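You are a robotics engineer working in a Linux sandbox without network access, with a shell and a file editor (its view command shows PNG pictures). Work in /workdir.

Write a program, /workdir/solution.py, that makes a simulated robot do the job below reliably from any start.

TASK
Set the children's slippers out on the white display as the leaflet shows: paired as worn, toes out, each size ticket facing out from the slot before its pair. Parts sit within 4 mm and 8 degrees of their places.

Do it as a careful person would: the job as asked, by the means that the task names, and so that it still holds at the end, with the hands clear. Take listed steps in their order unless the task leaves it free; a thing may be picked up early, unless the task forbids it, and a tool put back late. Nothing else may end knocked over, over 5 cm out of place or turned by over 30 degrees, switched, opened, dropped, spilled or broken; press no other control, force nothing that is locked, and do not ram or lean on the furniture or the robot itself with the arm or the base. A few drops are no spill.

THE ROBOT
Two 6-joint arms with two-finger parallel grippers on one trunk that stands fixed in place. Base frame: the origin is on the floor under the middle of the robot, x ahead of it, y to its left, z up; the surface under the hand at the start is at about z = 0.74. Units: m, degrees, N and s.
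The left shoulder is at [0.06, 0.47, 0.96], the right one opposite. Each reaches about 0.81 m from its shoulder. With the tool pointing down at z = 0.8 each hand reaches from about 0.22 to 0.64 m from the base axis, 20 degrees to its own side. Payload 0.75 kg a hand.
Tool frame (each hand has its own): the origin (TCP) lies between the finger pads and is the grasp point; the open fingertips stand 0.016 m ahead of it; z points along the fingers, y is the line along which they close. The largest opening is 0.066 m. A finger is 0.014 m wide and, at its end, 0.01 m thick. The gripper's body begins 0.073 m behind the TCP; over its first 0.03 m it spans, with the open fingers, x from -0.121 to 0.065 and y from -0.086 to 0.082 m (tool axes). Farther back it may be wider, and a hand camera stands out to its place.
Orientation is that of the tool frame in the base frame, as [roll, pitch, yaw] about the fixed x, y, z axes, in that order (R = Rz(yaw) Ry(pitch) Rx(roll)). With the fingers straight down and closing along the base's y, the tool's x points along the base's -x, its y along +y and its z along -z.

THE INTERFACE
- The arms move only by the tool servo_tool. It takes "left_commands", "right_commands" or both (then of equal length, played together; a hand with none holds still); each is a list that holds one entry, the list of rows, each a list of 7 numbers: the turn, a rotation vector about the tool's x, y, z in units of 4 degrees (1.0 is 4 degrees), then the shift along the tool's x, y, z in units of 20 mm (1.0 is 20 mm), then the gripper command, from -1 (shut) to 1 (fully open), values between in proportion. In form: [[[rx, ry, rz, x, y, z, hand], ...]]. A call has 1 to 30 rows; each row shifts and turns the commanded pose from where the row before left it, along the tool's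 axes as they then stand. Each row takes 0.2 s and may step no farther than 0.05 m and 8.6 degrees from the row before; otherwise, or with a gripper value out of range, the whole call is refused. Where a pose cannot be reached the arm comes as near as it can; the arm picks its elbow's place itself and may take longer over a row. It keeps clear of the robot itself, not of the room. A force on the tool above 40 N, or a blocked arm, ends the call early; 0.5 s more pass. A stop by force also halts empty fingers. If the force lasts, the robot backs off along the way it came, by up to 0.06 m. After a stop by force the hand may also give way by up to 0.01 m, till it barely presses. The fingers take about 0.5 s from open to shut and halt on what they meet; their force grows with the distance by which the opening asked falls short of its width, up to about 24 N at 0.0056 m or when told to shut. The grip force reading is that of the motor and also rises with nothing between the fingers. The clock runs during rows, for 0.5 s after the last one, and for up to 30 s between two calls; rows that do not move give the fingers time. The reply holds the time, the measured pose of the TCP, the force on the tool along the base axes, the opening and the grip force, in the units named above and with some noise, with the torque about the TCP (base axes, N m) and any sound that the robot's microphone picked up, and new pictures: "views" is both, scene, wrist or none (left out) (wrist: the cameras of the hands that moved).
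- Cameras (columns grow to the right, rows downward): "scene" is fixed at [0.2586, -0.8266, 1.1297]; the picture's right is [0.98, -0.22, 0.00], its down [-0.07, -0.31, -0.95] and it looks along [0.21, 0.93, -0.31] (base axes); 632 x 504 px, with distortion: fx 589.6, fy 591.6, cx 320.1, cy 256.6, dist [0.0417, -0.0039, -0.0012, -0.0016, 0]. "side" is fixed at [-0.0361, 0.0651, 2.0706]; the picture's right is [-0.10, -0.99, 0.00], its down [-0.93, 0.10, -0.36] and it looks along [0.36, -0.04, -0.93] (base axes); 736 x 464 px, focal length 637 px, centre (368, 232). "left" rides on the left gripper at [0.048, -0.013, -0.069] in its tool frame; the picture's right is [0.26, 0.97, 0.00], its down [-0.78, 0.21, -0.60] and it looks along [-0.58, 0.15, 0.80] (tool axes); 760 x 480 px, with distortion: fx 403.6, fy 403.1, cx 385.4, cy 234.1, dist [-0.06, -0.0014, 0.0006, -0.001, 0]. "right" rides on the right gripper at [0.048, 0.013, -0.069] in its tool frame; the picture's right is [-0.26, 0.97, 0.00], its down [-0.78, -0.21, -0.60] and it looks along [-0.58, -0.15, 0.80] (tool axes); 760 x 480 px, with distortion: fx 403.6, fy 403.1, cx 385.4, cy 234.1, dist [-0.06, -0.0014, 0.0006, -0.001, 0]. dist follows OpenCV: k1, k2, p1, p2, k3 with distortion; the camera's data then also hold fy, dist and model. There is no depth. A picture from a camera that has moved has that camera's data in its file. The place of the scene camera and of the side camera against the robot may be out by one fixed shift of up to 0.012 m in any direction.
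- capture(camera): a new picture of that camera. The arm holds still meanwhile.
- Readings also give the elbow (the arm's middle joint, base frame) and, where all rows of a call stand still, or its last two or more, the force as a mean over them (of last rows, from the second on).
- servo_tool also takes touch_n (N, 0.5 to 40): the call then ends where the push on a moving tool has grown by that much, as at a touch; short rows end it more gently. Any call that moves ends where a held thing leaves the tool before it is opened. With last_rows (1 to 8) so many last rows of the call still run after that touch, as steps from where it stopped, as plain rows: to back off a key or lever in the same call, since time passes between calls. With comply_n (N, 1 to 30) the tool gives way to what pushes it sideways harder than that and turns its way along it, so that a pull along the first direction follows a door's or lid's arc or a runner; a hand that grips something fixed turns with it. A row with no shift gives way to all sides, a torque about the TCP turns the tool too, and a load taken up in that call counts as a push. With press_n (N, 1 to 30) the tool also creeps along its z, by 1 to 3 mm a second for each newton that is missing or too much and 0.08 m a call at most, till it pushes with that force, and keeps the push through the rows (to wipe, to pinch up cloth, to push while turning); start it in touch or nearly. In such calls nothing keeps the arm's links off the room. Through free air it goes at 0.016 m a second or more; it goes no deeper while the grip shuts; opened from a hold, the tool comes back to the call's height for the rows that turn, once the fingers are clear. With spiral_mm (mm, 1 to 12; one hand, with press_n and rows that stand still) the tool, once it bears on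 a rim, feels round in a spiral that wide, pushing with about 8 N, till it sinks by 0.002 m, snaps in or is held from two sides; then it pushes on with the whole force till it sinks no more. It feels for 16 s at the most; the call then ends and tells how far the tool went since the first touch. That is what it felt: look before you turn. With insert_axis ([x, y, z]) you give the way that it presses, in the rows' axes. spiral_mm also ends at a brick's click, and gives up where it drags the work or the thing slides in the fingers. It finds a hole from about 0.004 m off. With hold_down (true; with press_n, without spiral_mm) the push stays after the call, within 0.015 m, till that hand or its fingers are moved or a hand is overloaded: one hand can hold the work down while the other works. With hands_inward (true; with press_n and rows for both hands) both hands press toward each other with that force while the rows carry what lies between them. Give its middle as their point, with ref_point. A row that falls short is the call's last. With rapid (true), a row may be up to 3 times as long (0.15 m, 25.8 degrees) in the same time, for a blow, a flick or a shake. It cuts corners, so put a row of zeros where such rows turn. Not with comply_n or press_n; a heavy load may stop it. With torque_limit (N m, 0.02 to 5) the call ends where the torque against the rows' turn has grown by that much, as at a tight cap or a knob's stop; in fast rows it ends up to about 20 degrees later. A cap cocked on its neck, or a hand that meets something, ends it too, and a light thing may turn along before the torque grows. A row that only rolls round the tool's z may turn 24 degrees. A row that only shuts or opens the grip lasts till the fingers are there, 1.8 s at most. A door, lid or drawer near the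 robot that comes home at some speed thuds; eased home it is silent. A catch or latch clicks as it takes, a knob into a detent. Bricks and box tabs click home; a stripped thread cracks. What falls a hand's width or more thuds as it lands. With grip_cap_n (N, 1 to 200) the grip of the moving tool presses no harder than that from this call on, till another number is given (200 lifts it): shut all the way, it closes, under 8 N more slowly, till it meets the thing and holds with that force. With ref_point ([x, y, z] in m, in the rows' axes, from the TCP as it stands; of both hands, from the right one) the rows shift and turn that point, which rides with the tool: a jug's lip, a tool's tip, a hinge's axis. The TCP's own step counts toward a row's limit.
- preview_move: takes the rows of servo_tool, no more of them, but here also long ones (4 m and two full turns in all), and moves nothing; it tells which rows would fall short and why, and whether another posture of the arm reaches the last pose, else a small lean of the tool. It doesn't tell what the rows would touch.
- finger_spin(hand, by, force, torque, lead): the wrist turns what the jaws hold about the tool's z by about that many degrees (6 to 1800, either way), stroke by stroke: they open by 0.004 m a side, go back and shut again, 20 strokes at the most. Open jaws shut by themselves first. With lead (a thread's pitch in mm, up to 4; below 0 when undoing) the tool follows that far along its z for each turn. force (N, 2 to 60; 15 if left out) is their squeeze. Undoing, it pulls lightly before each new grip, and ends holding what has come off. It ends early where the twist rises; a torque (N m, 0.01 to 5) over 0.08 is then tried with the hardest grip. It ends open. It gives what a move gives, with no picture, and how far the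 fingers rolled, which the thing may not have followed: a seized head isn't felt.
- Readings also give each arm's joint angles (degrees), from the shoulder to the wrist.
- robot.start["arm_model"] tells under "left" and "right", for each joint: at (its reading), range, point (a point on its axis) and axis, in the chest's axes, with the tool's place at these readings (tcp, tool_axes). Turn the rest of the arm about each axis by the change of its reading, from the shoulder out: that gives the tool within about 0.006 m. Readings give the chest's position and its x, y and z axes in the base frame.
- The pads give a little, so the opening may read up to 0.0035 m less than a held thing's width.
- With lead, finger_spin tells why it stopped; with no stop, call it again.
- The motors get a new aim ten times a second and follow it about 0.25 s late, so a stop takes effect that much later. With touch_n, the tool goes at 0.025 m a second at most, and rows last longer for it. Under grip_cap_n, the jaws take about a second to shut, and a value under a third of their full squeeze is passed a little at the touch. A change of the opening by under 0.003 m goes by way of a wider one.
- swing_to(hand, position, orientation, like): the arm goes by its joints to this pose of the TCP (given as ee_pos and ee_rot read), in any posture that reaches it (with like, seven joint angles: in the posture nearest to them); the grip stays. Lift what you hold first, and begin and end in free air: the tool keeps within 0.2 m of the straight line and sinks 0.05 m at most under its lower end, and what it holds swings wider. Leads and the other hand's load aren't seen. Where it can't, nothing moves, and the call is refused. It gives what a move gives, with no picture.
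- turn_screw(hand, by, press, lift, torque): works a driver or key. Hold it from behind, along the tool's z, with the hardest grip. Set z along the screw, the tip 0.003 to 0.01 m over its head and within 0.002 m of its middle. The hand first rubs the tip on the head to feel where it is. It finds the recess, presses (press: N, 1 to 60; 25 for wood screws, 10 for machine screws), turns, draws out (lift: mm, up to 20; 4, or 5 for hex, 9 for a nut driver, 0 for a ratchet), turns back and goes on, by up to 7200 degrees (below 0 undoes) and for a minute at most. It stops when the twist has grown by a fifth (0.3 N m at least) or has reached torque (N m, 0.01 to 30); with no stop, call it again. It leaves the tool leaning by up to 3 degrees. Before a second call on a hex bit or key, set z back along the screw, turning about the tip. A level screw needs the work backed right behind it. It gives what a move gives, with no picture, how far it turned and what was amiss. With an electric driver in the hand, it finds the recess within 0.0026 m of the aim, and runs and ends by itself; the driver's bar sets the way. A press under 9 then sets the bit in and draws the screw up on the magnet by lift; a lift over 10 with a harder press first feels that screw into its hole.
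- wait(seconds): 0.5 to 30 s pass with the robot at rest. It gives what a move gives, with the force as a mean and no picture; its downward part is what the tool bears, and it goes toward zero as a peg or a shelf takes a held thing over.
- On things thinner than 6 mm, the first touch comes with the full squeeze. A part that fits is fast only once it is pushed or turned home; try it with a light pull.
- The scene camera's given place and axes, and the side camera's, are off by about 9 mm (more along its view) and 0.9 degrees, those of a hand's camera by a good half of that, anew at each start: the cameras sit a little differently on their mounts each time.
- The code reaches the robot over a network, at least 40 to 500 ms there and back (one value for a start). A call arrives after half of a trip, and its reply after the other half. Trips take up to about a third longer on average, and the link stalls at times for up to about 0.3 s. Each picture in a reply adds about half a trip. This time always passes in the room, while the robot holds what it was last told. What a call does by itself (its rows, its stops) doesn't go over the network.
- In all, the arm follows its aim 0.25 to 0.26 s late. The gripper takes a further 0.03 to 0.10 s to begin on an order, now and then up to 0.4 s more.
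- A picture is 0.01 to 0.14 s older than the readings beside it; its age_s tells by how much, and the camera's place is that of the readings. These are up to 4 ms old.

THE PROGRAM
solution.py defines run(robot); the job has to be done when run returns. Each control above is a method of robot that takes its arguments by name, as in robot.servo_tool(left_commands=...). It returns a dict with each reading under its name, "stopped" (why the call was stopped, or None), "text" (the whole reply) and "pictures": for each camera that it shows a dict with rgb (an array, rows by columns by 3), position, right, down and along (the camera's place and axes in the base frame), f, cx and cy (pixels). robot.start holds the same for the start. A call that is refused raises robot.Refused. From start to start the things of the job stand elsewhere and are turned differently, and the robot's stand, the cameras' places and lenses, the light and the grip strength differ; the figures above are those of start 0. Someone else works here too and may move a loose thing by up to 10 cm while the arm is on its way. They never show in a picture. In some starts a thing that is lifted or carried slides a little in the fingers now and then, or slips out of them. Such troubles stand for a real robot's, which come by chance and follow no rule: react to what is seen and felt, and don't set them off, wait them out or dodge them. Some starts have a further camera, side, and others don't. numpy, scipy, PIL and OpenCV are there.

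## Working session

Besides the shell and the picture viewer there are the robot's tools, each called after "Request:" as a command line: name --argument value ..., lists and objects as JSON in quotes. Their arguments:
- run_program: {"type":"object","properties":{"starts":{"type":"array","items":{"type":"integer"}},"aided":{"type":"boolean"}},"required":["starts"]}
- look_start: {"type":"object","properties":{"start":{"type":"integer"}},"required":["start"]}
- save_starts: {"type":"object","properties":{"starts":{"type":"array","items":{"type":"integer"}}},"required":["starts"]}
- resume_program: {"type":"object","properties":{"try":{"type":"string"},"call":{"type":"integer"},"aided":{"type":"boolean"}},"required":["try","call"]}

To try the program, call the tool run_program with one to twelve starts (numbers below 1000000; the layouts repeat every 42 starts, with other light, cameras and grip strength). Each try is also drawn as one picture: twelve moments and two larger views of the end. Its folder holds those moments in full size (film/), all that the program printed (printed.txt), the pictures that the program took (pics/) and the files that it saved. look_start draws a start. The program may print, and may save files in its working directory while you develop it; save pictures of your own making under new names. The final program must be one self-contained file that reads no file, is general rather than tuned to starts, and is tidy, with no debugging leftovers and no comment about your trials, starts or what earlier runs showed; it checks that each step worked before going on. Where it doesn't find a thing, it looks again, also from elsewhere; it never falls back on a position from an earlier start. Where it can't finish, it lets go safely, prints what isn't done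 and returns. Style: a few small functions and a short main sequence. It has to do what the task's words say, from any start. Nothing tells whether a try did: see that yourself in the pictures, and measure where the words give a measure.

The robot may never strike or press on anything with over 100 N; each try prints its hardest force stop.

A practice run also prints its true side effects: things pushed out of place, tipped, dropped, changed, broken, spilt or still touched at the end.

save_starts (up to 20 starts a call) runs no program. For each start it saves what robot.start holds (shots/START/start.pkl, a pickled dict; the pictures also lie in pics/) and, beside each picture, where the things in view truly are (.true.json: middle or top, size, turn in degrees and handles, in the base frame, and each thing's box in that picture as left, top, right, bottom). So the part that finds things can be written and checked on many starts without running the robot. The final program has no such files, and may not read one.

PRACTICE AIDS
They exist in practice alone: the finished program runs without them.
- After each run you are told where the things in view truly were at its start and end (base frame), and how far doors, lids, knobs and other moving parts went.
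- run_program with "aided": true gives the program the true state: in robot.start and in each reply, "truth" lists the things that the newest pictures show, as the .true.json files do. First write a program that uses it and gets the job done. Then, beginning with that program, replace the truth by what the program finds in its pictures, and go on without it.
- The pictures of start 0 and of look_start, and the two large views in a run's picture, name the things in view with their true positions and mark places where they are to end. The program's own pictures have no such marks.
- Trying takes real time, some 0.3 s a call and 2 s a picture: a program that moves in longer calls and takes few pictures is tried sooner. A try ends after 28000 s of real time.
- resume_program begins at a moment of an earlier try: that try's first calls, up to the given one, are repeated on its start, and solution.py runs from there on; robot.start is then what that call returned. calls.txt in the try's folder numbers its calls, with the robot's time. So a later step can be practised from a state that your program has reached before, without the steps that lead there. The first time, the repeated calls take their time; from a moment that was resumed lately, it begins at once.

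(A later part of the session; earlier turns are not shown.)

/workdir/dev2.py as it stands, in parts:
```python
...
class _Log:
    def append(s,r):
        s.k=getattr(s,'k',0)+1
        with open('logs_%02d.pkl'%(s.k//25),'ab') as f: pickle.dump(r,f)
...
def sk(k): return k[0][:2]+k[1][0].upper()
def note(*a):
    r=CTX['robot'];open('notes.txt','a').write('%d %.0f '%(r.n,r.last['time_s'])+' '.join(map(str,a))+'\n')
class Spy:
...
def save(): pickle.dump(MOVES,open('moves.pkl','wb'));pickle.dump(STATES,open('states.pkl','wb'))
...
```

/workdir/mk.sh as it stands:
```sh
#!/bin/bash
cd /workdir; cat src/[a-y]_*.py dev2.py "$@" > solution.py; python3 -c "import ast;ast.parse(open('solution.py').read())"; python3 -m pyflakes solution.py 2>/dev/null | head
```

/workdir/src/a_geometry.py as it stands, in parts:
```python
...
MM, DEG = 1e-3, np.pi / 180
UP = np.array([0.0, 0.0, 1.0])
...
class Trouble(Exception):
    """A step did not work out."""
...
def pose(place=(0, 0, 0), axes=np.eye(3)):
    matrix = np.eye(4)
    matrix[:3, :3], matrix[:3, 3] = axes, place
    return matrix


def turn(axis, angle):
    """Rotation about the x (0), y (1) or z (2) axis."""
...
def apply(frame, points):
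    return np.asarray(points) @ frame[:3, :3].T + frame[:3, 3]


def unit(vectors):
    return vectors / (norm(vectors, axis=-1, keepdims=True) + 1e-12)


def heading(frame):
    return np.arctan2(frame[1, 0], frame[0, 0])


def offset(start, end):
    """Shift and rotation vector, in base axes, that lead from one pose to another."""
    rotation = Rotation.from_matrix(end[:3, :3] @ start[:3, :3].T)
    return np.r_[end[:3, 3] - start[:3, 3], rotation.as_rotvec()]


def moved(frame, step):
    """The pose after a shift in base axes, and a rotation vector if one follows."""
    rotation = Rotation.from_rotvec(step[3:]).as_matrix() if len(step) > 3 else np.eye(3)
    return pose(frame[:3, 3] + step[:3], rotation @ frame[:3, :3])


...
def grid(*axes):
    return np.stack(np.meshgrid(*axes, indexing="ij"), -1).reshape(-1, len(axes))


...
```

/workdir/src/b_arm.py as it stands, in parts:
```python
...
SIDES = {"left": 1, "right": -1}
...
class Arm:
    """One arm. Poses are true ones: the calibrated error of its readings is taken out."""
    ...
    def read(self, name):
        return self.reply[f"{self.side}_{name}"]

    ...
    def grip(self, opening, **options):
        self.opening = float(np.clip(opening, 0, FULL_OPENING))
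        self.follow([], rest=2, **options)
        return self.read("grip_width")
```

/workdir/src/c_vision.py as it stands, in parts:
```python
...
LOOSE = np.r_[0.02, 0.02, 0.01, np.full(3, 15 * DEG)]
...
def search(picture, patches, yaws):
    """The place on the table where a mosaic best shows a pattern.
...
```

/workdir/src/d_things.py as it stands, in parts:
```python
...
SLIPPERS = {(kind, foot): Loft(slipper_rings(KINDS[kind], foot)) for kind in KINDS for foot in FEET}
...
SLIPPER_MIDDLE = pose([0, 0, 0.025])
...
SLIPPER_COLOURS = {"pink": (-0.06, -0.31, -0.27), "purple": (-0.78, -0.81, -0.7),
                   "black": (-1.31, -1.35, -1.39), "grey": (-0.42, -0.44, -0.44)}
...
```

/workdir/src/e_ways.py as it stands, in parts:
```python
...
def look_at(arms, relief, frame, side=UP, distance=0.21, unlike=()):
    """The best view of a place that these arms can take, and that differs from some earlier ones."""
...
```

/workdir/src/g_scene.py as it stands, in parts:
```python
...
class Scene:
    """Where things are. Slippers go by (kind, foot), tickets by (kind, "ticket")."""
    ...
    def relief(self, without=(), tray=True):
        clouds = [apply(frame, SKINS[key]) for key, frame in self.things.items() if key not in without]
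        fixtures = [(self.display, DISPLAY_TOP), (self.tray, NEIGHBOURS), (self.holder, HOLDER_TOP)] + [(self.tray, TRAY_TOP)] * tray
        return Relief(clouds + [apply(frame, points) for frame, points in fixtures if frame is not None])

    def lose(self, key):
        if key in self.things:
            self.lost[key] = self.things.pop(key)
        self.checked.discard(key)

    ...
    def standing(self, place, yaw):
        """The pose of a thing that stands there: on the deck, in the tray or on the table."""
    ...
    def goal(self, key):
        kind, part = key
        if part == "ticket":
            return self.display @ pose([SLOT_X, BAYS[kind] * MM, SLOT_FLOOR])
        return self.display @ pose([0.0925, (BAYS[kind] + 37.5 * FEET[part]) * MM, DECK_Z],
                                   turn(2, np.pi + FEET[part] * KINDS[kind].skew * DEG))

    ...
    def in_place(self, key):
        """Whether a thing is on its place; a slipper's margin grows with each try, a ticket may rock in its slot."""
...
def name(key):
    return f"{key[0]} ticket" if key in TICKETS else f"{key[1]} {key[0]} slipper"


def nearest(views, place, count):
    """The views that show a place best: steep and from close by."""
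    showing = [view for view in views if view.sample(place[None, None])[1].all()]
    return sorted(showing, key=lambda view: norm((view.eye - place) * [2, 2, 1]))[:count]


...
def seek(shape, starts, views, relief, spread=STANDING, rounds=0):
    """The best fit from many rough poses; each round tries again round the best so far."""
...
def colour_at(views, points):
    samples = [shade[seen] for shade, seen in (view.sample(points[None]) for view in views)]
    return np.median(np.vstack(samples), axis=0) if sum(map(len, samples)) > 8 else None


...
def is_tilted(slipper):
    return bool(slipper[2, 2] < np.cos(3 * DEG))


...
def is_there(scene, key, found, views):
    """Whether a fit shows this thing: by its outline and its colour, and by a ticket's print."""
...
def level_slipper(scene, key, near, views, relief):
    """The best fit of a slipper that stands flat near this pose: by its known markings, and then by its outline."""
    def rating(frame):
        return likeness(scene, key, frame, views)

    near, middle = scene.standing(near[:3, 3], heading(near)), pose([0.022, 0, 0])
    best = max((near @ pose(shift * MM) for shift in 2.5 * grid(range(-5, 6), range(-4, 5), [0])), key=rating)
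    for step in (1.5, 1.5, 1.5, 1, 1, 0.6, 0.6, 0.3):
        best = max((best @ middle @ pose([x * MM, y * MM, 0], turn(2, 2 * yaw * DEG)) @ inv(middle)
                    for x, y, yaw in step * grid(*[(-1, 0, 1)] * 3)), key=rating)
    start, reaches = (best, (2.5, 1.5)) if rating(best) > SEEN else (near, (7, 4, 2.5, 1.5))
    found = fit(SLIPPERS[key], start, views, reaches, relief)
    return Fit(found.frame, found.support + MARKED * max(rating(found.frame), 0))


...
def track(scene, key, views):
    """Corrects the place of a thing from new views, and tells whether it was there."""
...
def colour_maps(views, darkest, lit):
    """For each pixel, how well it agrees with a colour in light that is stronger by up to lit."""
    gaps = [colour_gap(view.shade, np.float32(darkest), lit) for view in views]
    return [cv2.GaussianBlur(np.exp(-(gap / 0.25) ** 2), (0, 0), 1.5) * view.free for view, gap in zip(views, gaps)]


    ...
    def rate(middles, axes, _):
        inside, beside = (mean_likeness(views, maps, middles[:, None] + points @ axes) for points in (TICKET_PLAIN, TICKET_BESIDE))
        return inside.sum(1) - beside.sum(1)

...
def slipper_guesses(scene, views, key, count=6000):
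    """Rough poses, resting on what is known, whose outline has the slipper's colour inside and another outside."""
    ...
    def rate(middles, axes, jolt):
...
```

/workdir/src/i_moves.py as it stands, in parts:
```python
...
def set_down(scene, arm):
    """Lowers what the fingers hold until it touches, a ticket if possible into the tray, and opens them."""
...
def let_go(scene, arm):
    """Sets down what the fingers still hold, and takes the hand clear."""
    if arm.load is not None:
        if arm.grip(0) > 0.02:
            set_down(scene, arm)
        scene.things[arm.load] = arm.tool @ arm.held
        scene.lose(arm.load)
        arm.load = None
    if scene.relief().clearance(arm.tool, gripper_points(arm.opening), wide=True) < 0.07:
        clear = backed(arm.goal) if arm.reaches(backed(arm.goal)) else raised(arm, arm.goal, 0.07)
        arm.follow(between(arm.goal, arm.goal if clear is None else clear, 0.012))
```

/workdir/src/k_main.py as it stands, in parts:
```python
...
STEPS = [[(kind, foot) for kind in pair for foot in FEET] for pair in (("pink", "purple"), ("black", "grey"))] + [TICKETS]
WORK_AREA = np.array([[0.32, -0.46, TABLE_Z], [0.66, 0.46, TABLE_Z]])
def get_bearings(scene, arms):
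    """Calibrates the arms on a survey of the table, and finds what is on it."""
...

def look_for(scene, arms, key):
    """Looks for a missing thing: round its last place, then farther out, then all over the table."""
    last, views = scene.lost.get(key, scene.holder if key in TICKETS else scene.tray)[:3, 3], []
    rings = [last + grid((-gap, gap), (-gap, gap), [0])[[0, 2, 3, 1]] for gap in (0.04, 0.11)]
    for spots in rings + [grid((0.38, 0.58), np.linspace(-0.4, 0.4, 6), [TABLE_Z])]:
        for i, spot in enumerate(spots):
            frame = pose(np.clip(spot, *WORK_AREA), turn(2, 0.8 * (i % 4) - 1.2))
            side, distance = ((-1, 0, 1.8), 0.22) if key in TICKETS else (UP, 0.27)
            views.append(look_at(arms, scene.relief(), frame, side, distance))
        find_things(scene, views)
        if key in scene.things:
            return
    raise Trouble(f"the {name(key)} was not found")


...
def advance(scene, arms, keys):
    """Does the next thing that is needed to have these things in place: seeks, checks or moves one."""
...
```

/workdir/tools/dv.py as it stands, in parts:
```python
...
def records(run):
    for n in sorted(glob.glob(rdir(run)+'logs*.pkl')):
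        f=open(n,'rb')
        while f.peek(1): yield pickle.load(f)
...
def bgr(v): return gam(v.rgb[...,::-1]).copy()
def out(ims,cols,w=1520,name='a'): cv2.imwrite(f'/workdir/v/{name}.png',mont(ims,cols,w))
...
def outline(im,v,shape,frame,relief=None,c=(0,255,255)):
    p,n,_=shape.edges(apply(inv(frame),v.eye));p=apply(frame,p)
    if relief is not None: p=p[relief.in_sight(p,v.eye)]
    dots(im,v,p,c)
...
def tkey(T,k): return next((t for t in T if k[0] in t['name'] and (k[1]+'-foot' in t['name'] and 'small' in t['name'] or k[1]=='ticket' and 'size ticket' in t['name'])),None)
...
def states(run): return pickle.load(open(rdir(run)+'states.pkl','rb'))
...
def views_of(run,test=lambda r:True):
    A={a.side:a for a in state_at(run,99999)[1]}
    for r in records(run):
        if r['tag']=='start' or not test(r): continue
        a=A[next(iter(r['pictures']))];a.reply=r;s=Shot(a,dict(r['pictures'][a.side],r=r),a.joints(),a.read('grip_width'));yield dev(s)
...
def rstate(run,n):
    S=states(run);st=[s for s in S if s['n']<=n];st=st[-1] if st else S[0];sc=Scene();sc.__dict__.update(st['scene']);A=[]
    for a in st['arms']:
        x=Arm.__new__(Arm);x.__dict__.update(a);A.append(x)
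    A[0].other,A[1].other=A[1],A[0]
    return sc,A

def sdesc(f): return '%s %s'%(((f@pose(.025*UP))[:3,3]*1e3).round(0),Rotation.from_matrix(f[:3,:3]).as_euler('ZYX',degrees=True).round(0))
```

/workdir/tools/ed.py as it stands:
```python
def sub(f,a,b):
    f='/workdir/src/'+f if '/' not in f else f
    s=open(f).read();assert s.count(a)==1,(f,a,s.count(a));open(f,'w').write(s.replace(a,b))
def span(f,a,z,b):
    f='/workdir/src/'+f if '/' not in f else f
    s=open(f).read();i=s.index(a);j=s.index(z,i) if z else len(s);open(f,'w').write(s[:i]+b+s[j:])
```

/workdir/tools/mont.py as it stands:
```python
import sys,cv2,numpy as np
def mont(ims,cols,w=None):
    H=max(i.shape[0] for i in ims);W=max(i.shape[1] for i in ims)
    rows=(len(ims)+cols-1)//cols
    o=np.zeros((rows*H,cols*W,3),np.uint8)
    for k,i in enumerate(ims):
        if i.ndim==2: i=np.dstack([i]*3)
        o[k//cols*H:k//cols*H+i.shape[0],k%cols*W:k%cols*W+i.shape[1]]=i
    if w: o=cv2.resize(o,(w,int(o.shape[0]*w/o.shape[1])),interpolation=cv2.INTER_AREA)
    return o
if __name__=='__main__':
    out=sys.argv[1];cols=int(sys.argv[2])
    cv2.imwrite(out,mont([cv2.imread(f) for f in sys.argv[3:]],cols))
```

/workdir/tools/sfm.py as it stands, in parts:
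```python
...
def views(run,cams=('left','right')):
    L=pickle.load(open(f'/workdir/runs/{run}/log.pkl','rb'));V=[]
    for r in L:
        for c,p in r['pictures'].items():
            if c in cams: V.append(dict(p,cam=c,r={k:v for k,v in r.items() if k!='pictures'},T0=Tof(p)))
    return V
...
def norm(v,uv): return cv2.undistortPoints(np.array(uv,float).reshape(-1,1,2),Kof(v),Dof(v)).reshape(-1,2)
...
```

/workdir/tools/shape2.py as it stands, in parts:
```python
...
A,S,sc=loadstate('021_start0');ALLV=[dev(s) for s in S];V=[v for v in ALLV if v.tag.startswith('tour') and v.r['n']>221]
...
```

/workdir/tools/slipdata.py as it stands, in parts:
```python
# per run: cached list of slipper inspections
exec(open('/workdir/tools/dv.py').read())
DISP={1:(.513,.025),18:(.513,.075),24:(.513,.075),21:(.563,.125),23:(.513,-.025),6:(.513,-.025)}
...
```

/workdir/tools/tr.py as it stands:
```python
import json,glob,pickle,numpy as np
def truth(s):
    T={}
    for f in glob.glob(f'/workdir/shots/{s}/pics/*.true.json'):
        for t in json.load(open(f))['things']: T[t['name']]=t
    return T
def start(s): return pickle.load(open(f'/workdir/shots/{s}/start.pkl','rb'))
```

```bash
cd /workdir; cat > /tmp/u9.py <<'E'
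exec(open('/workdir/tools/dv.py').read())
ims=[]
_b=breed
for run,n,key,T in (('028_start18',286,('black','left'),([.398,-.025,.765],[183,0,0])),('028_start24',274,('black','left'),([.441,.252,.790],[76,18,5]))):
    V=list(views_of(run,lambda r:n<r['n']<n+20 and r['tag']=='look_for'))[:4];sc,A=rstate(run,n)
    def breed(rate,middles,turns,brood,chance):
        m=np.array([T[0]],float);R=Rotation.from_euler('ZYX',[T[1]],degrees=True).as_matrix().transpose(0,2,1)
        print('true',[rate(m,R,j) for j in (1,.5,0)],m*1e3,'near',(norm(middles[:,:2]-m[0,:2],axis=1)<.015).sum())
        G=_b(rate,middles,turns,brood,chance);print([(rate(g[None,:3,3].copy(),g[:3,:3].T[None],0)) for g in G]);return G
    slipper_guesses(sc,V,key)
    M=colour_maps(V,np.subtract(SLIPPER_COLOURS[key[0]],.4),.6);ims+=[np.dstack([(m*255).astype(np.uint8)]*3) for m in M]
out(ims,4,1200,'s28e')
E
python3 /tmp/u9.py
```

```text
true [array([0.28], dtype=float32), array([0.34], dtype=float32), array([0.29], dtype=float32)] [[398.   -25.   763.39]] near 254
[array([0.39], dtype=float32), array([0.39], dtype=float32), array([0.39], dtype=float32), array([0.38], dtype=float32), array([0.32], dtype=float32)]
true [array([0.56], dtype=float32), array([0.53], dtype=float32), array([0.42], dtype=float32)] [[441.   252.   793.76]] near 210
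[array([0.47], dtype=float32), array([0.46], dtype=float32), array([0.46], dtype=float32), array([0.46], dtype=float32), array([0.46], dtype=float32)]
```

View /workdir/v/s28e.png

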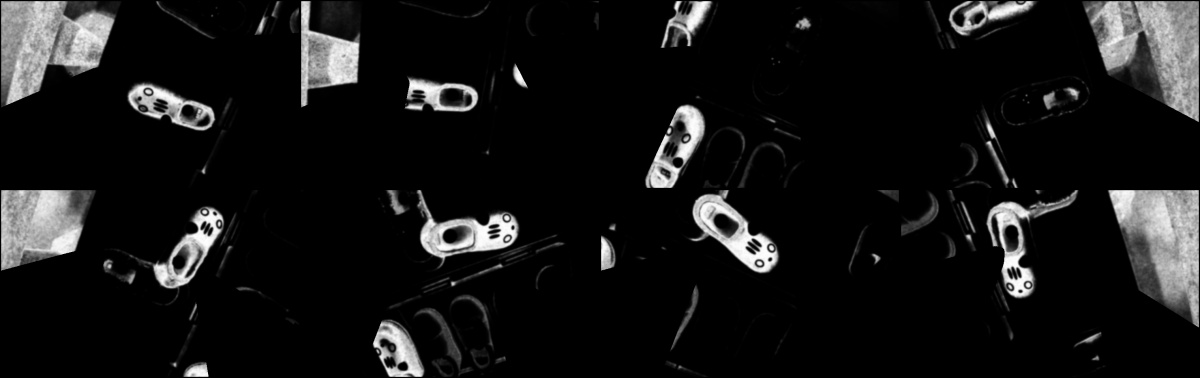

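```bash
cd /workdir; python3 - <<'E'
import sys;sys.path.insert(0,'tools')
from ed import *
sub('i_moves.py','''        if arm.grip(0) > 0.02:
            set_down(scene, arm)
        scene.things[arm.load] = arm.tool @ arm.held
        scene.lose(arm.load)
''','''        holding = arm.grip(0) > 0.02
        if holding:
            set_down(scene, arm)
        back = offset(arm.tool @ arm.held, scene.things[arm.load])[:3] * (not holding)  # a fall is noticed late
        scene.things[arm.load] = moved(arm.tool @ arm.held, unit(back) * min(norm(back), 0.06))
        scene.lose(arm.load)
''')
sub('g_scene.py','''near, middle = scene.standing(near[:3, 3], heading(near)), pose''','''near, middle = scene.standing((near @ SLIPPER_MIDDLE)[:3, 3], heading(near)), pose''')
E
cat > x4.py <<'E'


# practice: slippers are let fall on their way; found again with the truth's help
import random
RNG=random.Random()
_st=Spy.servo_tool
def _servo(s,**k):
    if CTX.get('drop'):
        nm=next(x for x in k if x.endswith('commands'));rows=k[nm][0]
        if len(rows)>=8:
            CTX['drop']=False;i=RNG.randint(1,len(rows)-3);rows=[r[:6]+[1.0] if j>=i else r for j,r in enumerate(rows)][:i+4]
            r=_st(s,**{nm:[rows]});s.last=dict(r,stopped='practice drop');return s.last
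    return _st(s,**k)
Spy.servo_tool=_servo
_put=put_slipper;DROPS=Counter()
def put_slipper(scene,arm,place):
    if DROPS[arm.load]<2 and RNG.random()<.6: CTX['drop']=True;DROPS[arm.load]+=1
    try: _put(scene,arm,place)
    finally: CTX['drop']=False
def _tk(T,k): return next((t for t in T or [] if k[0] in t['name'] and k[1]+'-foot' in t['name'] and 'small' in t['name']),None)
_cap=Spy.capture
def _capture(s,**k):
    r=_cap(s,**k);CTX.setdefault('truths',[]).append(r.get('truth'));return r
Spy.capture=_capture
def look_for(scene,arms,key):
    CTX['key']=key;note('look_for',sk(key));CTX['truths']=[]
    last=scene.lost[key][:3,3];views=[]
    for i,spot in enumerate(last+grid((-.04,.04),(-.04,.04),[0])[[0,2,3,1]]):
        views.append(look_at(arms,scene.relief(),pose(np.clip(spot,*WORK_AREA),turn(2,.8*i-1.2)),UP,.27))
    t=next((x for x in (_tk(T,key) for T in CTX['truths']) if x),None)
    if t is None: raise Trouble('no truth')
    c=np.array(t['centre'])+CTX['shift']
    for i in range(2): views.append(look_at(arms,scene.relief(),pose(c-.02*UP,turn(2,1.5*i)),unit(np.array([0,i-.5,1.5])),.24))
    for k,f in list(scene.things.items()):
        near=nearest(views,f[:3,3]+.03*UP,5)
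        if k in SLIPPERS and len(near)>=3 and not track(scene,k,near): scene.lose(k)
    R=scene.relief();near=nearest(views,c,5);h=pose([0,0,-t['size'][2]/2]);a=t['tilt']*DEG
    S=[pose(c,turn(2,d)@turn(0,a)@turn(2,-d)@turn(2,(t['yaw']-90)*DEG+f))@h for d in np.arange(0,360,30 if a>.05 else 360)*DEG for f in ((0,) if a<.8 else (0,np.pi))]
    f=seek(SLIPPERS[key],S,near,R,LOOSE*[.2,.2,.3,.3,.3,.3],1)
    f=level_slipper(scene,key,f.frame,near,R) if t['tilt']<3 else f
    scene.things[key]=f.frame;note('  found',t['centre'],t['yaw']-90,t['tilt'],'fit %.2f'%f.support,(f.frame@SLIPPER_MIDDLE)[:3,3].round(3),Rotation.from_matrix(f.frame[:3,:3]).as_euler('ZYX',degrees=True).round(0))
    CTX.setdefault('found',[]).append((arms[0].robot.n,key,t,f.frame));pickle.dump(CTX['found'],open('found.pkl','wb'))
def run(robot):
    spy=CTX['robot']=Spy(robot);RNG.seed(str(robot.start['left_ee_pos']))
    arms,scene=[Arm(spy,side) for side in SIDES],Scene();arms[0].other,arms[1].other=arms[1],arms[0]
    try:
        get_bearings(scene,arms);D=[]
        for k in SLIPPERS:
            t=next((x for x in (_tk(T,k) for T in CTX['truths']) if x),None)
            if t and k in scene.things: D.append(scene.things[k][:3,3]+[0,0,t['size'][2]/2]-t['centre'])
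        CTX['shift']=np.median(D,0)
        Scene.in_place=lambda s,k:k in s.things and norm(offset(s.goal(k),s.things[k])[:3])<.006
        todo=sum(STEPS[:2],[]);bad=Counter()
        while spy.last['time_s']<1500:
            for k in todo:
                if scene.in_place(k): scene.checked.add(k)
            keys=[k for k in todo if bad[k]<4 and not scene.in_place(k)];keys=[k for k in keys if k in STEPS[0]] or keys
            try:
                if not advance(scene,arms,keys): break
            except Trouble as t:
                if 'practice' not in str(t):
                    for k in keys:
                        if name(k) in str(t): bad[k]+=1+3*('no way' in str(t))
                for a in arms: let_go(scene,a)
                bad['all']+=1
                if bad['all']>40: break
    except Exception: traceback.print_exc()
    finally: save()
E
./mk.sh x4.py
```

```text
(no output)
```

Request:
run_program --starts '[2,8,13,19,26,33]' --aided true

```text
start 2: the program ran to its end; ended at 1495 s after 817 calls; force stops 0; side effects: none; picture: runs/030_start2/film.png
truly, at the start (base frame, m): small right-foot pink mule middle [0.383, 0.244, 0.765], turned -97.0 degrees; small left-foot pink mule middle [0.375, -0.047, 0.765], turned 94.0 degrees; pink size ticket middle [0.686, -0.302, 0.767], turned -62.0 degrees; small right-foot purple rabbit slipper middle [0.369, -0.24, 0.768], turned 83.0 degrees; small left-foot purple rabbit slipper middle [0.377, 0.051, 0.768], turned -88.0 degrees; purple size ticket middle [0.622, -0.335, 0.767], turned -62.0 degrees; small right-foot black cat slipper middle [0.372, -0.144, 0.769], turned -95.0 degrees; small left-foot black cat slipper middle [0.386, 0.341, 0.77], turned 92.0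 degrees; black size ticket middle [0.717, -0.285, 0.767], turned -62.0 degrees; small right-foot grey bear slipper middle [0.38, 0.148, 0.773], turned 86.0 degrees; small left-foot grey bear slipper middle [0.367, -0.337, 0.773], turned -90.0 degrees; grey size ticket middle [0.654, -0.319, 0.767], turned -62.0 degrees; green scent jar middle [0.4, -0.64, 0.77], turned -91.0 degrees; long carton tray middle [0.376, 0.002, 0.753], turned -92.0 degrees; yellow scent jar middle [0.495, -0.64, 0.77], turned -80.0 degrees; yellow scent wick middle [0.41, -0.55, 0.762], turned 90.0 degrees
truly, at the end (base frame, m): small right-foot pink mule middle [0.604, 0.348, 0.791], turned -96.0 degrees; small left-foot pink mule middle [0.607, 0.276, 0.791], turned -85.0 degrees; pink size ticket middle [0.686, -0.302, 0.767], turned -62.0 degrees; small right-foot purple rabbit slipper middle [0.605, 0.191, 0.794], turned -94.0 degrees; small left-foot purple rabbit slipper middle [0.606, 0.115, 0.794], turned -86.0 degrees; purple size ticket middle [0.622, -0.335, 0.767], turned -62.0 degrees; small right-foot black cat slipper middle [0.604, 0.032, 0.795], turned -93.0 degrees; small left-foot black cat slipper middle [0.605, -0.042, 0.796], turned -88.0 degrees; black size ticket middle [0.718, -0.285, 0.767], turned -62.0 degrees; small right-foot grey bear slipper middle [0.605, -0.124, 0.799], turned -92.0 degrees; small left-foot grey bear slipper middle [0.609, -0.2, 0.799], turned -90.0 degrees; grey size ticket middle [0.656, -0.318, 0.767], turned -62.0 degrees; ticket holder middle [0.67, -0.31, 0.75], turned -62.0 degrees; red-dot baby slipper middle [0.36, 0.475, 0.756], turned -87.0 degrees; pink gift box right front ear middle [0.312, 0.633, 0.741], turned to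 -0.0 degrees (shut 90.0, open 0.0); pink gift box right inner wall middle [0.403, 0.559, 0.741], turned to 0.0 degrees (shut 90.0, open 0.0)
truly, parts that move: pink gift box right front ear turns from 90 (shut) to 0 (open) degrees: -0 at the start, -0 to -0 on the way, -0 at the end; pink gift box right inner wall turns from 90 (shut) to 0 (open) degrees: 0 at the start, 0 to 0 on the way, 0 at the end; pink gift box right wall top turns from 90 (shut) to 0 (open) degrees: 0 at the start, 0 to 0 on the way, 0 at the end; pink gift box right back ear turns from 90 (shut) to 0 (open) degrees: 0 at the start, 0 to 0 on the way, 0 at the end; pink gift box right outer wall turns from 90 (shut) to 0 (open) degrees: 0 at the start, 0 to 0 on the way, 0 at the end; pink gift box right lid wing turns from 90 (shut) to 0 (open) degrees: 0 at the start, 0 to 0 on the way, 0 at the end

start 8: the program ran to its end; ended at 1269 s after 610 calls; force stops 0; side effects: none; picture: runs/030_start8/film.png
truly, at the start (base frame, m): small right-foot pink mule middle [0.38, 0.206, 0.765], turned -96.0 degrees; small left-foot pink mule middle [0.374, -0.085, 0.765], turned 95.0 degrees; pink size ticket middle [0.696, -0.382, 0.767], turned -86.0 degrees; small right-foot purple rabbit slipper middle [0.37, -0.278, 0.768], turned 84.0 degrees; small left-foot purple rabbit slipper middle [0.376, 0.013, 0.768], turned -87.0 degrees; purple size ticket middle [0.624, -0.388, 0.767], turned -86.0 degrees; small right-foot black cat slipper middle [0.372, -0.181, 0.769], turned -94.0 degrees; small left-foot black cat slipper middle [0.383, 0.303, 0.77], turned 93.0 degrees; black size ticket middle [0.732, -0.38, 0.767], turned -86.0 degrees; small right-foot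 grey bear slipper middle [0.378, 0.11, 0.773], turned 87.0 degrees; small left-foot grey bear slipper middle [0.368, -0.375, 0.773], turned -89.0 degrees; grey size ticket middle [0.66, -0.385, 0.767], turned -86.0 degrees; long carton tray middle [0.375, -0.036, 0.753], turned -91.0 degrees; red-dot baby slipper middle [0.36, 0.425, 0.756], turned -87.0 degrees; ticket holder middle [0.678, -0.384, 0.75], turned -86.0 degrees
truly, at the end (base frame, m): small right-foot pink mule middle [0.605, 0.298, 0.791], turned -96.0 degrees; small left-foot pink mule middle [0.604, 0.224, 0.791], turned -85.0 degrees; pink size ticket middle [0.696, -0.382, 0.767], turned -86.0 degrees; small right-foot purple rabbit slipper middle [0.607, 0.143, 0.794], turned -95.0 degrees; small left-foot purple rabbit slipper middle [0.607, 0.066, 0.794], turned -86.0 degrees; purple size ticket middle [0.624, -0.388, 0.767], turned -86.0 degrees; small right-foot black cat slipper middle [0.605, -0.016, 0.795], turned -93.0 degrees; small left-foot black cat slipper middle [0.605, -0.091, 0.796], turned -86.0 degrees; black size ticket middle [0.732, -0.38, 0.767], turned -86.0 degrees; small right-foot grey bear slipper middle [0.604, -0.174, 0.799], turned -91.0 degrees; small left-foot grey bear slipper middle [0.595, -0.248, 0.799], turned -91.0 degrees; grey size ticket middle [0.66, -0.385, 0.767], turned -86.0 degrees; ticket holder middle [0.678, -0.384, 0.75], turned -86.0 degrees; pink gift box right front ear middle [0.312, 0.583, 0.741], turned to -0.0 degrees (shut 90.0, open 0.0); red-dot baby slipper middle [0.36, 0.425, 0.756], turned -87.0 degrees; pink gift box right wall top middle [0.403, 0.542, 0.741], turned to 0.0 degrees (shut 90.0, open 0.0)
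truly, parts that move: pink gift box right front ear turns from 90 (shut) to 0 (open) degrees: -0 at the start, -0 to -0 on the way, -0 at the end; pink gift box right wall top turns from 90 (shut) to 0 (open) degrees: 0 at the start, 0 to 0 on the way, 0 at the end; pink gift box right inner wall turns from 90 (shut) to 0 (open) degrees: 0 at the start, 0 to 0 on the way, 0 at the end; pink gift box right outer wall turns from 90 (shut) to 0 (open) degrees: 0 at the start, 0 to 0 on the way, 0 at the end; pink gift box right back ear turns from 90 (shut) to 0 (open) degrees: 0 at the start, 0 to 0 on the way, 0 at the end; pink gift box right lid wing turns from 90 (shut) to 0 (open) degrees: 0 at the start, 0 to 0 on the way, 0 at the end

start 13: the program ran to its end; ended at 1522 s after 782 calls; force stops 0; side effects: none; picture: runs/030_start13/film.png
truly, at the start (base frame, m): small right-foot pink mule middle [0.388, 0.238, 0.765], turned -94.0 degrees; small left-foot pink mule middle [0.394, -0.053, 0.765], turned 97.0 degrees; pink size ticket middle [0.657, -0.348, 0.767], turned -89.0 degrees; small right-foot purple rabbit slipper middle [0.397, -0.246, 0.768], turned 86.0 degrees; small left-foot purple rabbit slipper middle [0.392, 0.044, 0.768], turned -85.0 degrees; purple size ticket middle [0.585, -0.349, 0.767], turned -89.0 degrees; small right-foot black cat slipper middle [0.395, -0.15, 0.769], turned -92.0 degrees; small left-foot black cat slipper middle [0.386, 0.335, 0.77], turned 95.0 degrees; black size ticket middle [0.693, -0.347, 0.767], turned -89.0 degrees; small right-foot grey bear slipper middle [0.39, 0.142, 0.773], turned 89.0 degrees; small left-foot grey bear slipper middle [0.399, -0.343, 0.773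], turned -87.0 degrees; grey size ticket middle [0.621, -0.349, 0.767], turned -89.0 degrees; long carton tray middle [0.393, -0.004, 0.753], turned -89.0 degrees; green scent jar middle [0.4, -0.64, 0.77], turned -91.0 degrees; yellow scent jar middle [0.495, -0.64, 0.77], turned -80.0 degrees; yellow scent wick middle [0.41, -0.55, 0.762], turned 90.0 degrees
truly, at the end (base frame, m): small right-foot pink mule middle [0.604, 0.349, 0.791], turned -97.0 degrees; small left-foot pink mule middle [0.605, 0.275, 0.791], turned -84.0 degrees; pink size ticket middle [0.657, -0.348, 0.767], turned -89.0 degrees; small right-foot purple rabbit slipper middle [0.606, 0.192, 0.794], turned -93.0 degrees; small left-foot purple rabbit slipper middle [0.607, 0.117, 0.794], turned -86.0 degrees; purple size ticket middle [0.585, -0.349, 0.767], turned -89.0 degrees; small right-foot black cat slipper middle [0.606, 0.033, 0.795], turned -93.0 degrees; small left-foot black cat slipper middle [0.605, -0.043, 0.796], turned -87.0 degrees; black size ticket middle [0.693, -0.347, 0.767], turned -89.0 degrees; small right-foot grey bear slipper middle [0.606, -0.124, 0.799], turned -92.0 degrees; small left-foot grey bear slipper middle [0.525, -0.278, 0.788], turned -87.0 degrees; grey size ticket middle [0.621, -0.349, 0.767], turned -89.0 degrees; ticket holder middle [0.639, -0.348, 0.75], turned -89.0 degrees; red-dot baby slipper middle [0.36, 0.475, 0.756], turned -87.0 degrees; pink gift box right front ear middle [0.312, 0.633, 0.741], turned to -0.0 degrees (shut 90.0, open 0.0); pink gift box right inner wall middle [0.403, 0.559, 0.741], turned to 0.0 degrees (shut 90.0, open 0.0)
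truly, parts that move: pink gift box right front ear turns from 90 (shut) to 0 (open) degrees: -0 at the start, -0 to -0 on the way, -0 at the end; pink gift box right inner wall turns from 90 (shut) to 0 (open) degrees: 0 at the start, 0 to 0 on the way, 0 at the end; pink gift box right wall top turns from 90 (shut) to 0 (open) degrees: 0 at the start, 0 to 0 on the way, 0 at the end; pink gift box right back ear turns from 90 (shut) to 0 (open) degrees: 0 at the start, 0 to 0 on the way, 0 at the end; pink gift box right lid wing turns from 90 (shut) to 0 (open) degrees: 0 at the start, 0 to 0 on the way, 0 at the end; pink gift box right outer wall turns from 90 (shut) to 0 (open) degrees: 0 at the start, 0 to 0 on the way, 0 at the end

start 19: the program ran to its end; ended at 1538 s after 721 calls; force stops 0; side effects: none; picture: runs/030_start19/film.png
truly, at the start (base frame, m): small right-foot pink mule middle [0.374, 0.19, 0.765], turned -95.0 degrees; small left-foot pink mule middle [0.373, -0.101, 0.765], turned 96.0 degrees; pink size ticket middle [0.712, -0.361, 0.767], turned -68.0 degrees; small right-foot purple rabbit slipper middle [0.372, -0.294, 0.768], turned 85.0 degrees; small left-foot purple rabbit slipper middle [0.374, -0.003, 0.768], turned -86.0 degrees; purple size ticket middle [0.645, -0.387, 0.767], turned -68.0 degrees; small right-foot black cat slipper middle [0.373, -0.198, 0.769], turned -93.0 degrees; small left-foot black cat slipper middle [0.375, 0.287, 0.77], turned 94.0 degrees; black size ticket middle [0.745, -0.347, 0.767], turned -68.0 degrees; small right-foot grey bear slipper middle [0.374, 0.094, 0.773], turned 88.0 degrees; small left-foot grey bear slipper middle [0.372, -0.391, 0.773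], turned -88.0 degrees; grey size ticket middle [0.678, -0.374, 0.767], turned -68.0 degrees; green scent jar middle [0.4, -0.69, 0.77], turned -91.0 degrees; yellow scent wick middle [0.41, -0.6, 0.762], turned 90.0 degrees; yellow scent jar middle [0.495, -0.69, 0.77], turned -80.0 degrees; long carton tray middle [0.373, -0.052, 0.753], turned -90.0 degrees
truly, at the end (base frame, m): small right-foot pink mule middle [0.605, 0.298, 0.791], turned -97.0 degrees; small left-foot pink mule middle [0.603, 0.221, 0.791], turned -86.0 degrees; pink size ticket middle [0.712, -0.361, 0.767], turned -68.0 degrees; small right-foot purple rabbit slipper middle [0.606, 0.141, 0.794], turned -93.0 degrees; small left-foot purple rabbit slipper middle [0.604, 0.069, 0.794], turned -88.0 degrees; purple size ticket middle [0.645, -0.387, 0.767], turned -68.0 degrees; small right-foot black cat slipper middle [0.607, -0.017, 0.795], turned -92.0 degrees; small left-foot black cat slipper middle [0.6, -0.092, 0.796], turned -89.0 degrees; black size ticket middle [0.745, -0.347, 0.767], turned -68.0 degrees; small right-foot grey bear slipper middle [0.372, 0.037, 0.773], turned -111.0 degrees; small left-foot grey bear slipper middle [0.372, -0.391, 0.773], turned -88.0 degrees; grey size ticket middle [0.678, -0.374, 0.767], turned -68.0 degrees; long carton tray middle [0.372, -0.052, 0.753], turned -90.0 degrees; yellow scent wick middle [0.41, -0.6, 0.762], turned 90.0 degrees; green scent jar middle [0.4, -0.69, 0.77], turned -91.0 degrees; purple scent wick middle [0.495, -0.6, 0.762], turned 90.0 degrees
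truly, parts that move: pink gift box right front ear turns from 90 (shut) to 0 (open) degrees: -0 at the start, -0 to -0 on the way, -0 at the end; pink gift box right wall top turns from 90 (shut) to 0 (open) degrees: 0 at the start, 0 to 0 on the way, 0 at the end; pink gift box right inner wall turns from 90 (shut) to 0 (open) degrees: 0 at the start, 0 to 0 on the way, 0 at the end; pink gift box right outer wall turns from 90 (shut) to 0 (open) degrees: 0 at the start, 0 to 0 on the way, 0 at the end; pink gift box right back ear turns from 90 (shut) to 0 (open) degrees: 0 at the start, 0 to 0 on the way, 0 at the end; pink gift box right lid wing turns from 90 (shut) to 0 (open) degrees: 0 at the start, 0 to 0 on the way, 0 at the end

start 26: the program ran to its end; ended at 1506 s after 739 calls; force stops 0; side effects: none; picture: runs/030_start26/film.png
truly, at the start (base frame, m): small right-foot pink mule middle [0.391, 0.244, 0.765], turned -96.0 degrees; small left-foot pink mule middle [0.386, -0.047, 0.765], turned 95.0 degrees; pink size ticket middle [0.626, -0.311, 0.767], turned -95.0 degrees; small right-foot purple rabbit slipper middle [0.382, -0.241, 0.768], turned 84.0 degrees; small left-foot purple rabbit slipper middle [0.387, 0.05, 0.768], turned -87.0 degrees; purple size ticket middle [0.554, -0.305, 0.767], turned -95.0 degrees; small right-foot black cat slipper middle [0.384, -0.144, 0.769], turned -94.0 degrees; small left-foot black cat slipper middle [0.392, 0.341, 0.77], turned 93.0 degrees; black size ticket middle [0.662, -0.314, 0.767], turned -95.0 degrees; small right-foot grey bear slipper middle [0.389, 0.147, 0.773], turned 87.0 degrees; small left-foot grey bear slipper middle [0.38, -0.338, 0.773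], turned -89.0 degrees; grey size ticket middle [0.59, -0.308, 0.767], turned -95.0 degrees; long carton tray middle [0.386, 0.001, 0.753], turned -91.0 degrees; ticket holder middle [0.608, -0.309, 0.75], turned -95.0 degrees
truly, at the end (base frame, m): small right-foot pink mule middle [0.604, 0.349, 0.791], turned -95.0 degrees; small left-foot pink mule middle [0.605, 0.274, 0.791], turned -84.0 degrees; pink size ticket middle [0.641, -0.306, 0.767], turned -94.0 degrees; small right-foot purple rabbit slipper middle [0.378, -0.167, 0.772], turned -36.0 degrees; small left-foot purple rabbit slipper middle [0.603, 0.117, 0.794], turned -85.0 degrees; purple size ticket middle [0.569, -0.3, 0.767], turned -94.0 degrees; small right-foot black cat slipper middle [0.604, 0.033, 0.795], turned -93.0 degrees; small left-foot black cat slipper middle [0.389, 0.056, 0.77], turned -88.0 degrees; black size ticket middle [0.677, -0.309, 0.767], turned -94.0 degrees; small right-foot grey bear slipper middle [0.393, -0.059, 0.773], turned 87.0 degrees; small left-foot grey bear slipper middle [0.387, -0.344, 0.773], turned -89.0 degrees; grey size ticket middle [0.604, -0.303, 0.767], turned -94.0 degrees; red-dot baby slipper middle [0.36, 0.475, 0.756], turned -87.0 degrees; pink gift box right front ear middle [0.312, 0.633, 0.741], turned to -0.0 degrees (shut 90.0, open 0.0); pink gift box right inner wall middle [0.403, 0.559, 0.741], turned to 0.0 degrees (shut 90.0, open 0.0); pink gift box right wall top middle [0.403, 0.592, 0.741], turned to 0.0 degrees (shut 90.0, open 0.0)
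truly, parts that move: pink gift box right front ear turns from 90 (shut) to 0 (open) degrees: -0 at the start, -0 to -0 on the way, -0 at the end; pink gift box right inner wall turns from 90 (shut) to 0 (open) degrees: 0 at the start, 0 to 0 on the way, 0 at the end; pink gift box right wall top turns from 90 (shut) to 0 (open) degrees: 0 at the start, 0 to 0 on the way, 0 at the end; pink gift box right back ear turns from 90 (shut) to 0 (open) degrees: 0 at the start, 0 to 0 on the way, 0 at the end; pink gift box right outer wall turns from 90 (shut) to 0 (open) degrees: 0 at the start, 0 to 0 on the way, 0 at the end; pink gift box right lid wing turns from 90 (shut) to 0 (open) degrees: 0 at the start, 0 to 0 on the way, 0 at the end

start 33: the program ran to its end; ended at 1220 s after 629 calls; force stops 0; side effects: none; picture: runs/030_start33/film.png
truly, at the start (base frame, m): small right-foot pink mule middle [0.383, 0.257, 0.765], turned -95.0 degrees; small left-foot pink mule middle [0.381, -0.034, 0.765], turned 96.0 degrees; pink size ticket middle [0.638, -0.328, 0.767], turned -68.0 degrees; small right-foot purple rabbit slipper middle [0.38, -0.227, 0.768], turned 85.0 degrees; small left-foot purple rabbit slipper middle [0.382, 0.064, 0.768], turned -86.0 degrees; purple size ticket middle [0.571, -0.355, 0.767], turned -68.0 degrees; small right-foot black cat slipper middle [0.381, -0.131, 0.769], turned -93.0 degrees; small left-foot black cat slipper middle [0.383, 0.354, 0.77], turned 94.0 degrees; black size ticket middle [0.671, -0.315, 0.767], turned -68.0 degrees; small right-foot grey bear slipper middle [0.382, 0.161, 0.773], turned 88.0 degrees; small left-foot grey bear slipper middle [0.38, -0.324, 0.773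], turned -88.0 degrees; grey size ticket middle [0.605, -0.342, 0.767], turned -68.0 degrees; long carton tray middle [0.382, 0.015, 0.753], turned -90.0 degrees; red-dot baby slipper middle [0.36, 0.475, 0.756], turned -87.0 degrees; ticket holder middle [0.621, -0.335, 0.75], turned -68.0 degrees
truly, at the end (base frame, m): small right-foot pink mule middle [0.605, 0.349, 0.791], turned -96.0 degrees; small left-foot pink mule middle [0.604, 0.275, 0.791], turned -84.0 degrees; pink size ticket middle [0.638, -0.328, 0.767], turned -68.0 degrees; small right-foot purple rabbit slipper middle [0.605, 0.192, 0.794], turned -94.0 degrees; small left-foot purple rabbit slipper middle [0.606, 0.116, 0.794], turned -87.0 degrees; purple size ticket middle [0.571, -0.355, 0.767], turned -68.0 degrees; small right-foot black cat slipper middle [0.605, 0.033, 0.795], turned -94.0 degrees; small left-foot black cat slipper middle [0.605, -0.041, 0.796], turned -87.0 degrees; black size ticket middle [0.671, -0.315, 0.767], turned -68.0 degrees; small right-foot grey bear slipper middle [0.604, -0.123, 0.799], turned -92.0 degrees; small left-foot grey bear slipper middle [0.604, -0.199, 0.799], turned -89.0 degrees; grey size ticket middle [0.605, -0.342, 0.767], turned -68.0 degrees; ticket holder middle [0.621, -0.335, 0.75], turned -68.0 degrees; red-dot baby slipper middle [0.36, 0.475, 0.756], turned -87.0 degrees; pink gift box right front ear middle [0.312, 0.633, 0.741], turned to -0.0 degrees (shut 90.0, open 0.0); pink gift box right inner wall middle [0.403, 0.559, 0.741], turned to 0.0 degrees (shut 90.0, open 0.0)
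truly, parts that move: pink gift box right front ear turns from 90 (shut) to 0 (open) degrees: -0 at the start, -0 to -0 on the way, -0 at the end; pink gift box right inner wall turns from 90 (shut) to 0 (open) degrees: 0 at the start, 0 to 0 on the way, 0 at the end; pink gift box right wall top turns from 90 (shut) to 0 (open) degrees: 0 at the start, 0 to 0 on the way, 0 at the end; pink gift box right back ear turns from 90 (shut) to 0 (open) degrees: 0 at the start, 0 to 0 on the way, 0 at the end; pink gift box right outer wall turns from 90 (shut) to 0 (open) degrees: 0 at the start, 0 to 0 on the way, 0 at the end; pink gift box right lid wing turns from 90 (shut) to 0 (open) degrees: 0 at the start, 0 to 0 on the way, 0 at the end
```

```bash
cd /workdir; for d in runs/030_*; do echo "== $d"; grep -E "found|TROUBLE|look_for" $d/notes.txt | grep -v practice | python3 -c "
import sys,re
o=[];k=''
for l in sys.stdin:
    w=l.split()
    if w[2]=='look_for': k=w[3]
    elif w[2]=='found':
        m=re.search(r'\] (-?[\d.]+) (\d+) fit ([\d.]+)',l);o.append('%s%s t%s f%s'%(w[0],k,m[2],m[3]))
    else: o.append('!'+w[0]+' '+' '.join(w[3:])[:60].replace('the ','').replace(' slipper',''))
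print(' | '.join(o))"; done
```

```text
== runs/030_start13
121puL t11 f0.81 | !132 left purple is not well in fingers | 158puL t0 f1.11 | 204puR t0 f1.12 | 236puR t22 f0.79 | 254piL t0 f0.74 | 329piL t0 f1.14 | 359piL t0 f1.13 | 439blR t0 f1.09 | 468blR t0 f1.09 | 534blL t0 f1.05 | 569blL t13 f0.77 | 587grR t0 f0.55 | 655grR t0 f1.09 | 686grR t0 f1.10 | !697 left arm was stopped: stopped in row 8 (left hand):  | 719grR t0 f1.07 | 782grL t14 f0.78
== runs/030_start19
117puL t14 f0.78 | 155puL t14 f0.78 | 235puR t31 f0.74 | !250 right purple is not where it was | 270puR t31 f0.74 | 315puR t30 f0.75 | 406piR t45 f0.69 | 446piR t0 f1.02 | 517blR t0 f1.08 | 586blL t24 f0.82 | 624blL t25 f0.83 | 690grR t0 f1.09 | 721grR t0 f1.09
== runs/030_start2
134puR t22 f0.78 | 152piL t0 f0.79 | 198puR t46 f0.80 | !214 right purple is not well in fingers | 236puR t43 f0.80 | 254piL t0 f0.96 | 366piR t36 f0.73 | 399piR t22 f0.81 | 457blR t0 f1.06 | 488blR t0 f1.05 | 549blL t0 f1.08 | 648grL t12 f0.72 | 680grL t86 f0.78 | !686 left grey is not where it was | 704grL t86 f0.78 | !710 left grey is not where it was | 728grL t86 f0.78 | !734 left grey is not where it was | 752grL t86 f0.79 | !768 right arm was stopped: stopped in row 4 (right hand): th | 790grL t60 f0.74
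== runs/030_start26
119puL t15 f0.77 | 171puR t0 f1.10 | 201puR t0 f1.02 | !229 right purple is not where it was | 252puR t0 f0.89 | !255 right purple is not where it was | 273puR t0 f1.02 | 291blR t0 f0.77 | !294 right purple is not where it was | 313puR t0 f0.61 | !316 right purple is not where it was | 335puR t0 f0.52 | !339 left pink is not where it was | 362piL t0 f1.02 | !371 fingers met something at left pink | !380 fingers met something at left pink | !429 right black is not where it was | 448blR t0 f0.00 | 499blL t41 f0.81 | 532blL t0 f1.08 | !536 left black is not where it was | 556blL t0 f1.06 | !560 left black is not where it was | 581blL t0 f1.07 | !585 left black is not where it was | 604blL t0 f1.04 | !608 left black is not where it was | 627blL t0 f1.02 | 657grR t0 f1.13 | 690grR t0 f1.13 | !713 right grey is not where it was | 733grR t0 f1.11 | !739 right grey is not where it was
== runs/030_start33
118puL t11 f0.81 | 167puR t0 f1.15 | 197puR t41 f0.85 | 269piL t15 f0.81 | 320piL t0 f1.12 | 398blL t0 f1.01 | !424 fingers met something at left black | !429 left black is not where it was | 452blL t0 f1.09 | 501grR t0 f1.09 | 534grR t0 f1.06 | 583grL t0 f1.06 | 612grL t0 f1.09
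== runs/030_start8
115puL t0 f1.11 | !131 left purple is not well in fingers | 152puL t0 f1.10 | 186puL t19 f0.77 | 256puR t0 f1.08 | 330piL t35 f0.78 | 348puR t0 f0.81 | 471grR t0 f1.06 | 502grR t0 f1.07 | 547grL t15 f0.72 | !553 left grey is not where it was | 571grL t15 f0.71
```

```bash
cd /workdir; awk '($1>=200 && $1<=260) || ($1>=530 && $1<=562)|| ($1>=690)' runs/030_start26/notes.txt | cut -c1-170; cat > /tmp/u10.py <<'E'
exec(open('/workdir/tools/dv.py').read())
ims=[]
for run,n,key in (('030_start26',229,('purple','right')),('030_start26',255,('purple','right')),('030_start26',536,('black','left')),('030_start26',713,('grey','right')),('030_start19',250,('purple','right')),('030_start8',553,('grey','left'))):
    V=list(views_of(run,lambda r:n-6<r['n']<=n and r['tag']=='inspect'));sc,A=rstate(run,n-1);f=sc.things[key];R=sc.relief([key])
    a=(tilted_slipper if is_tilted(f) else level_slipper)(sc,key,f,V,R);t=tkey(V[-1].r['truth'],key)
    print(n,len(V),t and t['centre'],sdesc(f),round(a.support,2),sdesc(a.frame),colour_at(V,apply(a.frame, SLIPPERS[key].points[22:34, 3:11].reshape(-1, 3))),is_there(sc,key,a,V))
    im=bgr(V[-1]);outline(im,V[-1],SLIPPERS[key],a.frame);ims.append(im)
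out(ims,3,1500,'s30a')
E
python3 /tmp/u10.py
```

```text
201 441   found [0.386, -0.204, 0.768] -3.0 0 fit 1.02 [ 0.387 -0.203  0.768] [-2. -0.  0.]
204 454   seen puR change [0.6, 0.9, 0.1, 0.0, -0.0, -1.0]
204 454 carry puR right 0/30 [ 0.387 -0.203  0.743] -> [0.389 0.061 0.743]
229 500 TROUBLE the right purple slipper is not where it was
229 500 look_for puR
252 549   found [0.378, -0.192, 0.768] 5.0 0 fit 0.89 [ 0.38  -0.194  0.768] [ 7. -0.  0.]
255 560 TROUBLE the right purple slipper is not where it was
255 560 look_for puR
532 1101   found [0.393, 0.058, 0.77] -179.0 0 fit 1.08 [0.395 0.058 0.768] [180.   0.  -0.]
536 1114 TROUBLE the left black slipper is not where it was
536 1114 look_for blL
556 1149   found [0.393, 0.058, 0.77] -179.0 0 fit 1.06 [0.395 0.058 0.768] [180.   0.  -0.]
560 1161 TROUBLE the left black slipper is not where it was
560 1161 look_for blL
690 1407   found [0.385, 0.13, 0.773] 11.0 0 fit 1.13 [0.388 0.129 0.768] [12. -0.  0.]
693 1422   seen grR change [-0.1, 0.2, -0.0, 0.0, -0.0, -0.1]
693 1422 carry grR left -12/-6 [0.388 0.13  0.743] -> [ 0.395 -0.06   0.743]
713 1456 TROUBLE the right grey slipper is not where it was
713 1456 look_for grR
733 1487   found [0.393, -0.059, 0.773] -3.0 0 fit 1.11 [ 0.395 -0.06   0.768] [-1. -0.  0.]
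739 1505 TROUBLE the right grey slipper is not where it wasTraceback (most recent call last):
  File "/tmp/u10.py", line 5, in <module>
    a=(tilted_slipper if is_tilted(f) else level_slipper)(sc,key,f,V,R);t=tkey(V[-1].r['truth'],key)
                                                                               ~^^^^
IndexError: list index out of range
```

View /workdir/v/s30a.png

```text
The path /workdir/v/s30a.png does not exist. Please provide a valid path.
```

```bash
cd /workdir; python3 - <<'E'
exec(open('/workdir/tools/dv.py').read())
print([(r.get('n'),r['tag']) for r in records('030_start26') if 200<r.get('n',0)<260 or 530<r.get('n',0)<565])
print([s['n'] for s in states('030_start26') if 200<s['n']<260])
E
sed -i "s/n-6<r\['n'\]<=n and r\['tag'\]=='inspect'/n-6<r['n']<=n and r['tag']!='look_for'/" /tmp/u10.py; sed -i "s/;sc,A=rstate(run,n-1)/;sc,A=rstate(run,n-3)/" /tmp/u10.py; python3 /tmp/u10.py
```

```text
[(201, '_capture'), (204, '_capture'), (229, '_capture'), (234, '_capture'), (239, '_capture'), (242, '_capture'), (245, '_capture'), (249, '_capture'), (252, '_capture'), (255, '_capture'), (258, '_capture'), (532, '_capture'), (536, '_capture'), (539, '_capture'), (544, '_capture'), (547, '_capture'), (550, '_capture'), (553, '_capture'), (556, '_capture'), (560, '_capture'), (564, '_capture')]
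[201, 223, 229, 252, 255]
229 1 [0.378, -0.192, 0.768] [389.  61. 768.] [-1. -0.  0.] 0.1 [386.  61. 768.] [-1. -0.  0.] [-0.26 -0.45 -0.81] False
255 2 [0.378, -0.192, 0.768] [ 380. -194.  768.] [ 7. -0.  0.] 0.91 [ 381. -193.  768.] [ 6. -0.  0.] [-0.69 -0.71 -0.59] True
536 2 [0.393, 0.058, 0.77] [395.  58. 768.] [180.   0.  -0.] 1.03 [395.  58. 768.] [-180.    0.   -0.] [-1.2 -1.2 -1.2] True
713 1 [0.393, -0.059, 0.773] [395. -60. 768.] [-1. -0.  0.] 0.0 [395. -60. 768.] [-1. -0.  0.] None False
250 2 [0.499, 0.049, 0.81] [497.  43. 810.] [175.  21. -16.] 0.54 [492.  43. 813.] [173.  23. -27.] [-0.82 -0.84 -0.73] False
553 2 [0.495, -0.327, 0.789] [ 492. -328.  782.] [179.  -8.   6.] 0.57 [ 486. -327.  782.] [-179.   -1.   -0.] [-0.45 -0.47 -0.47] False
```

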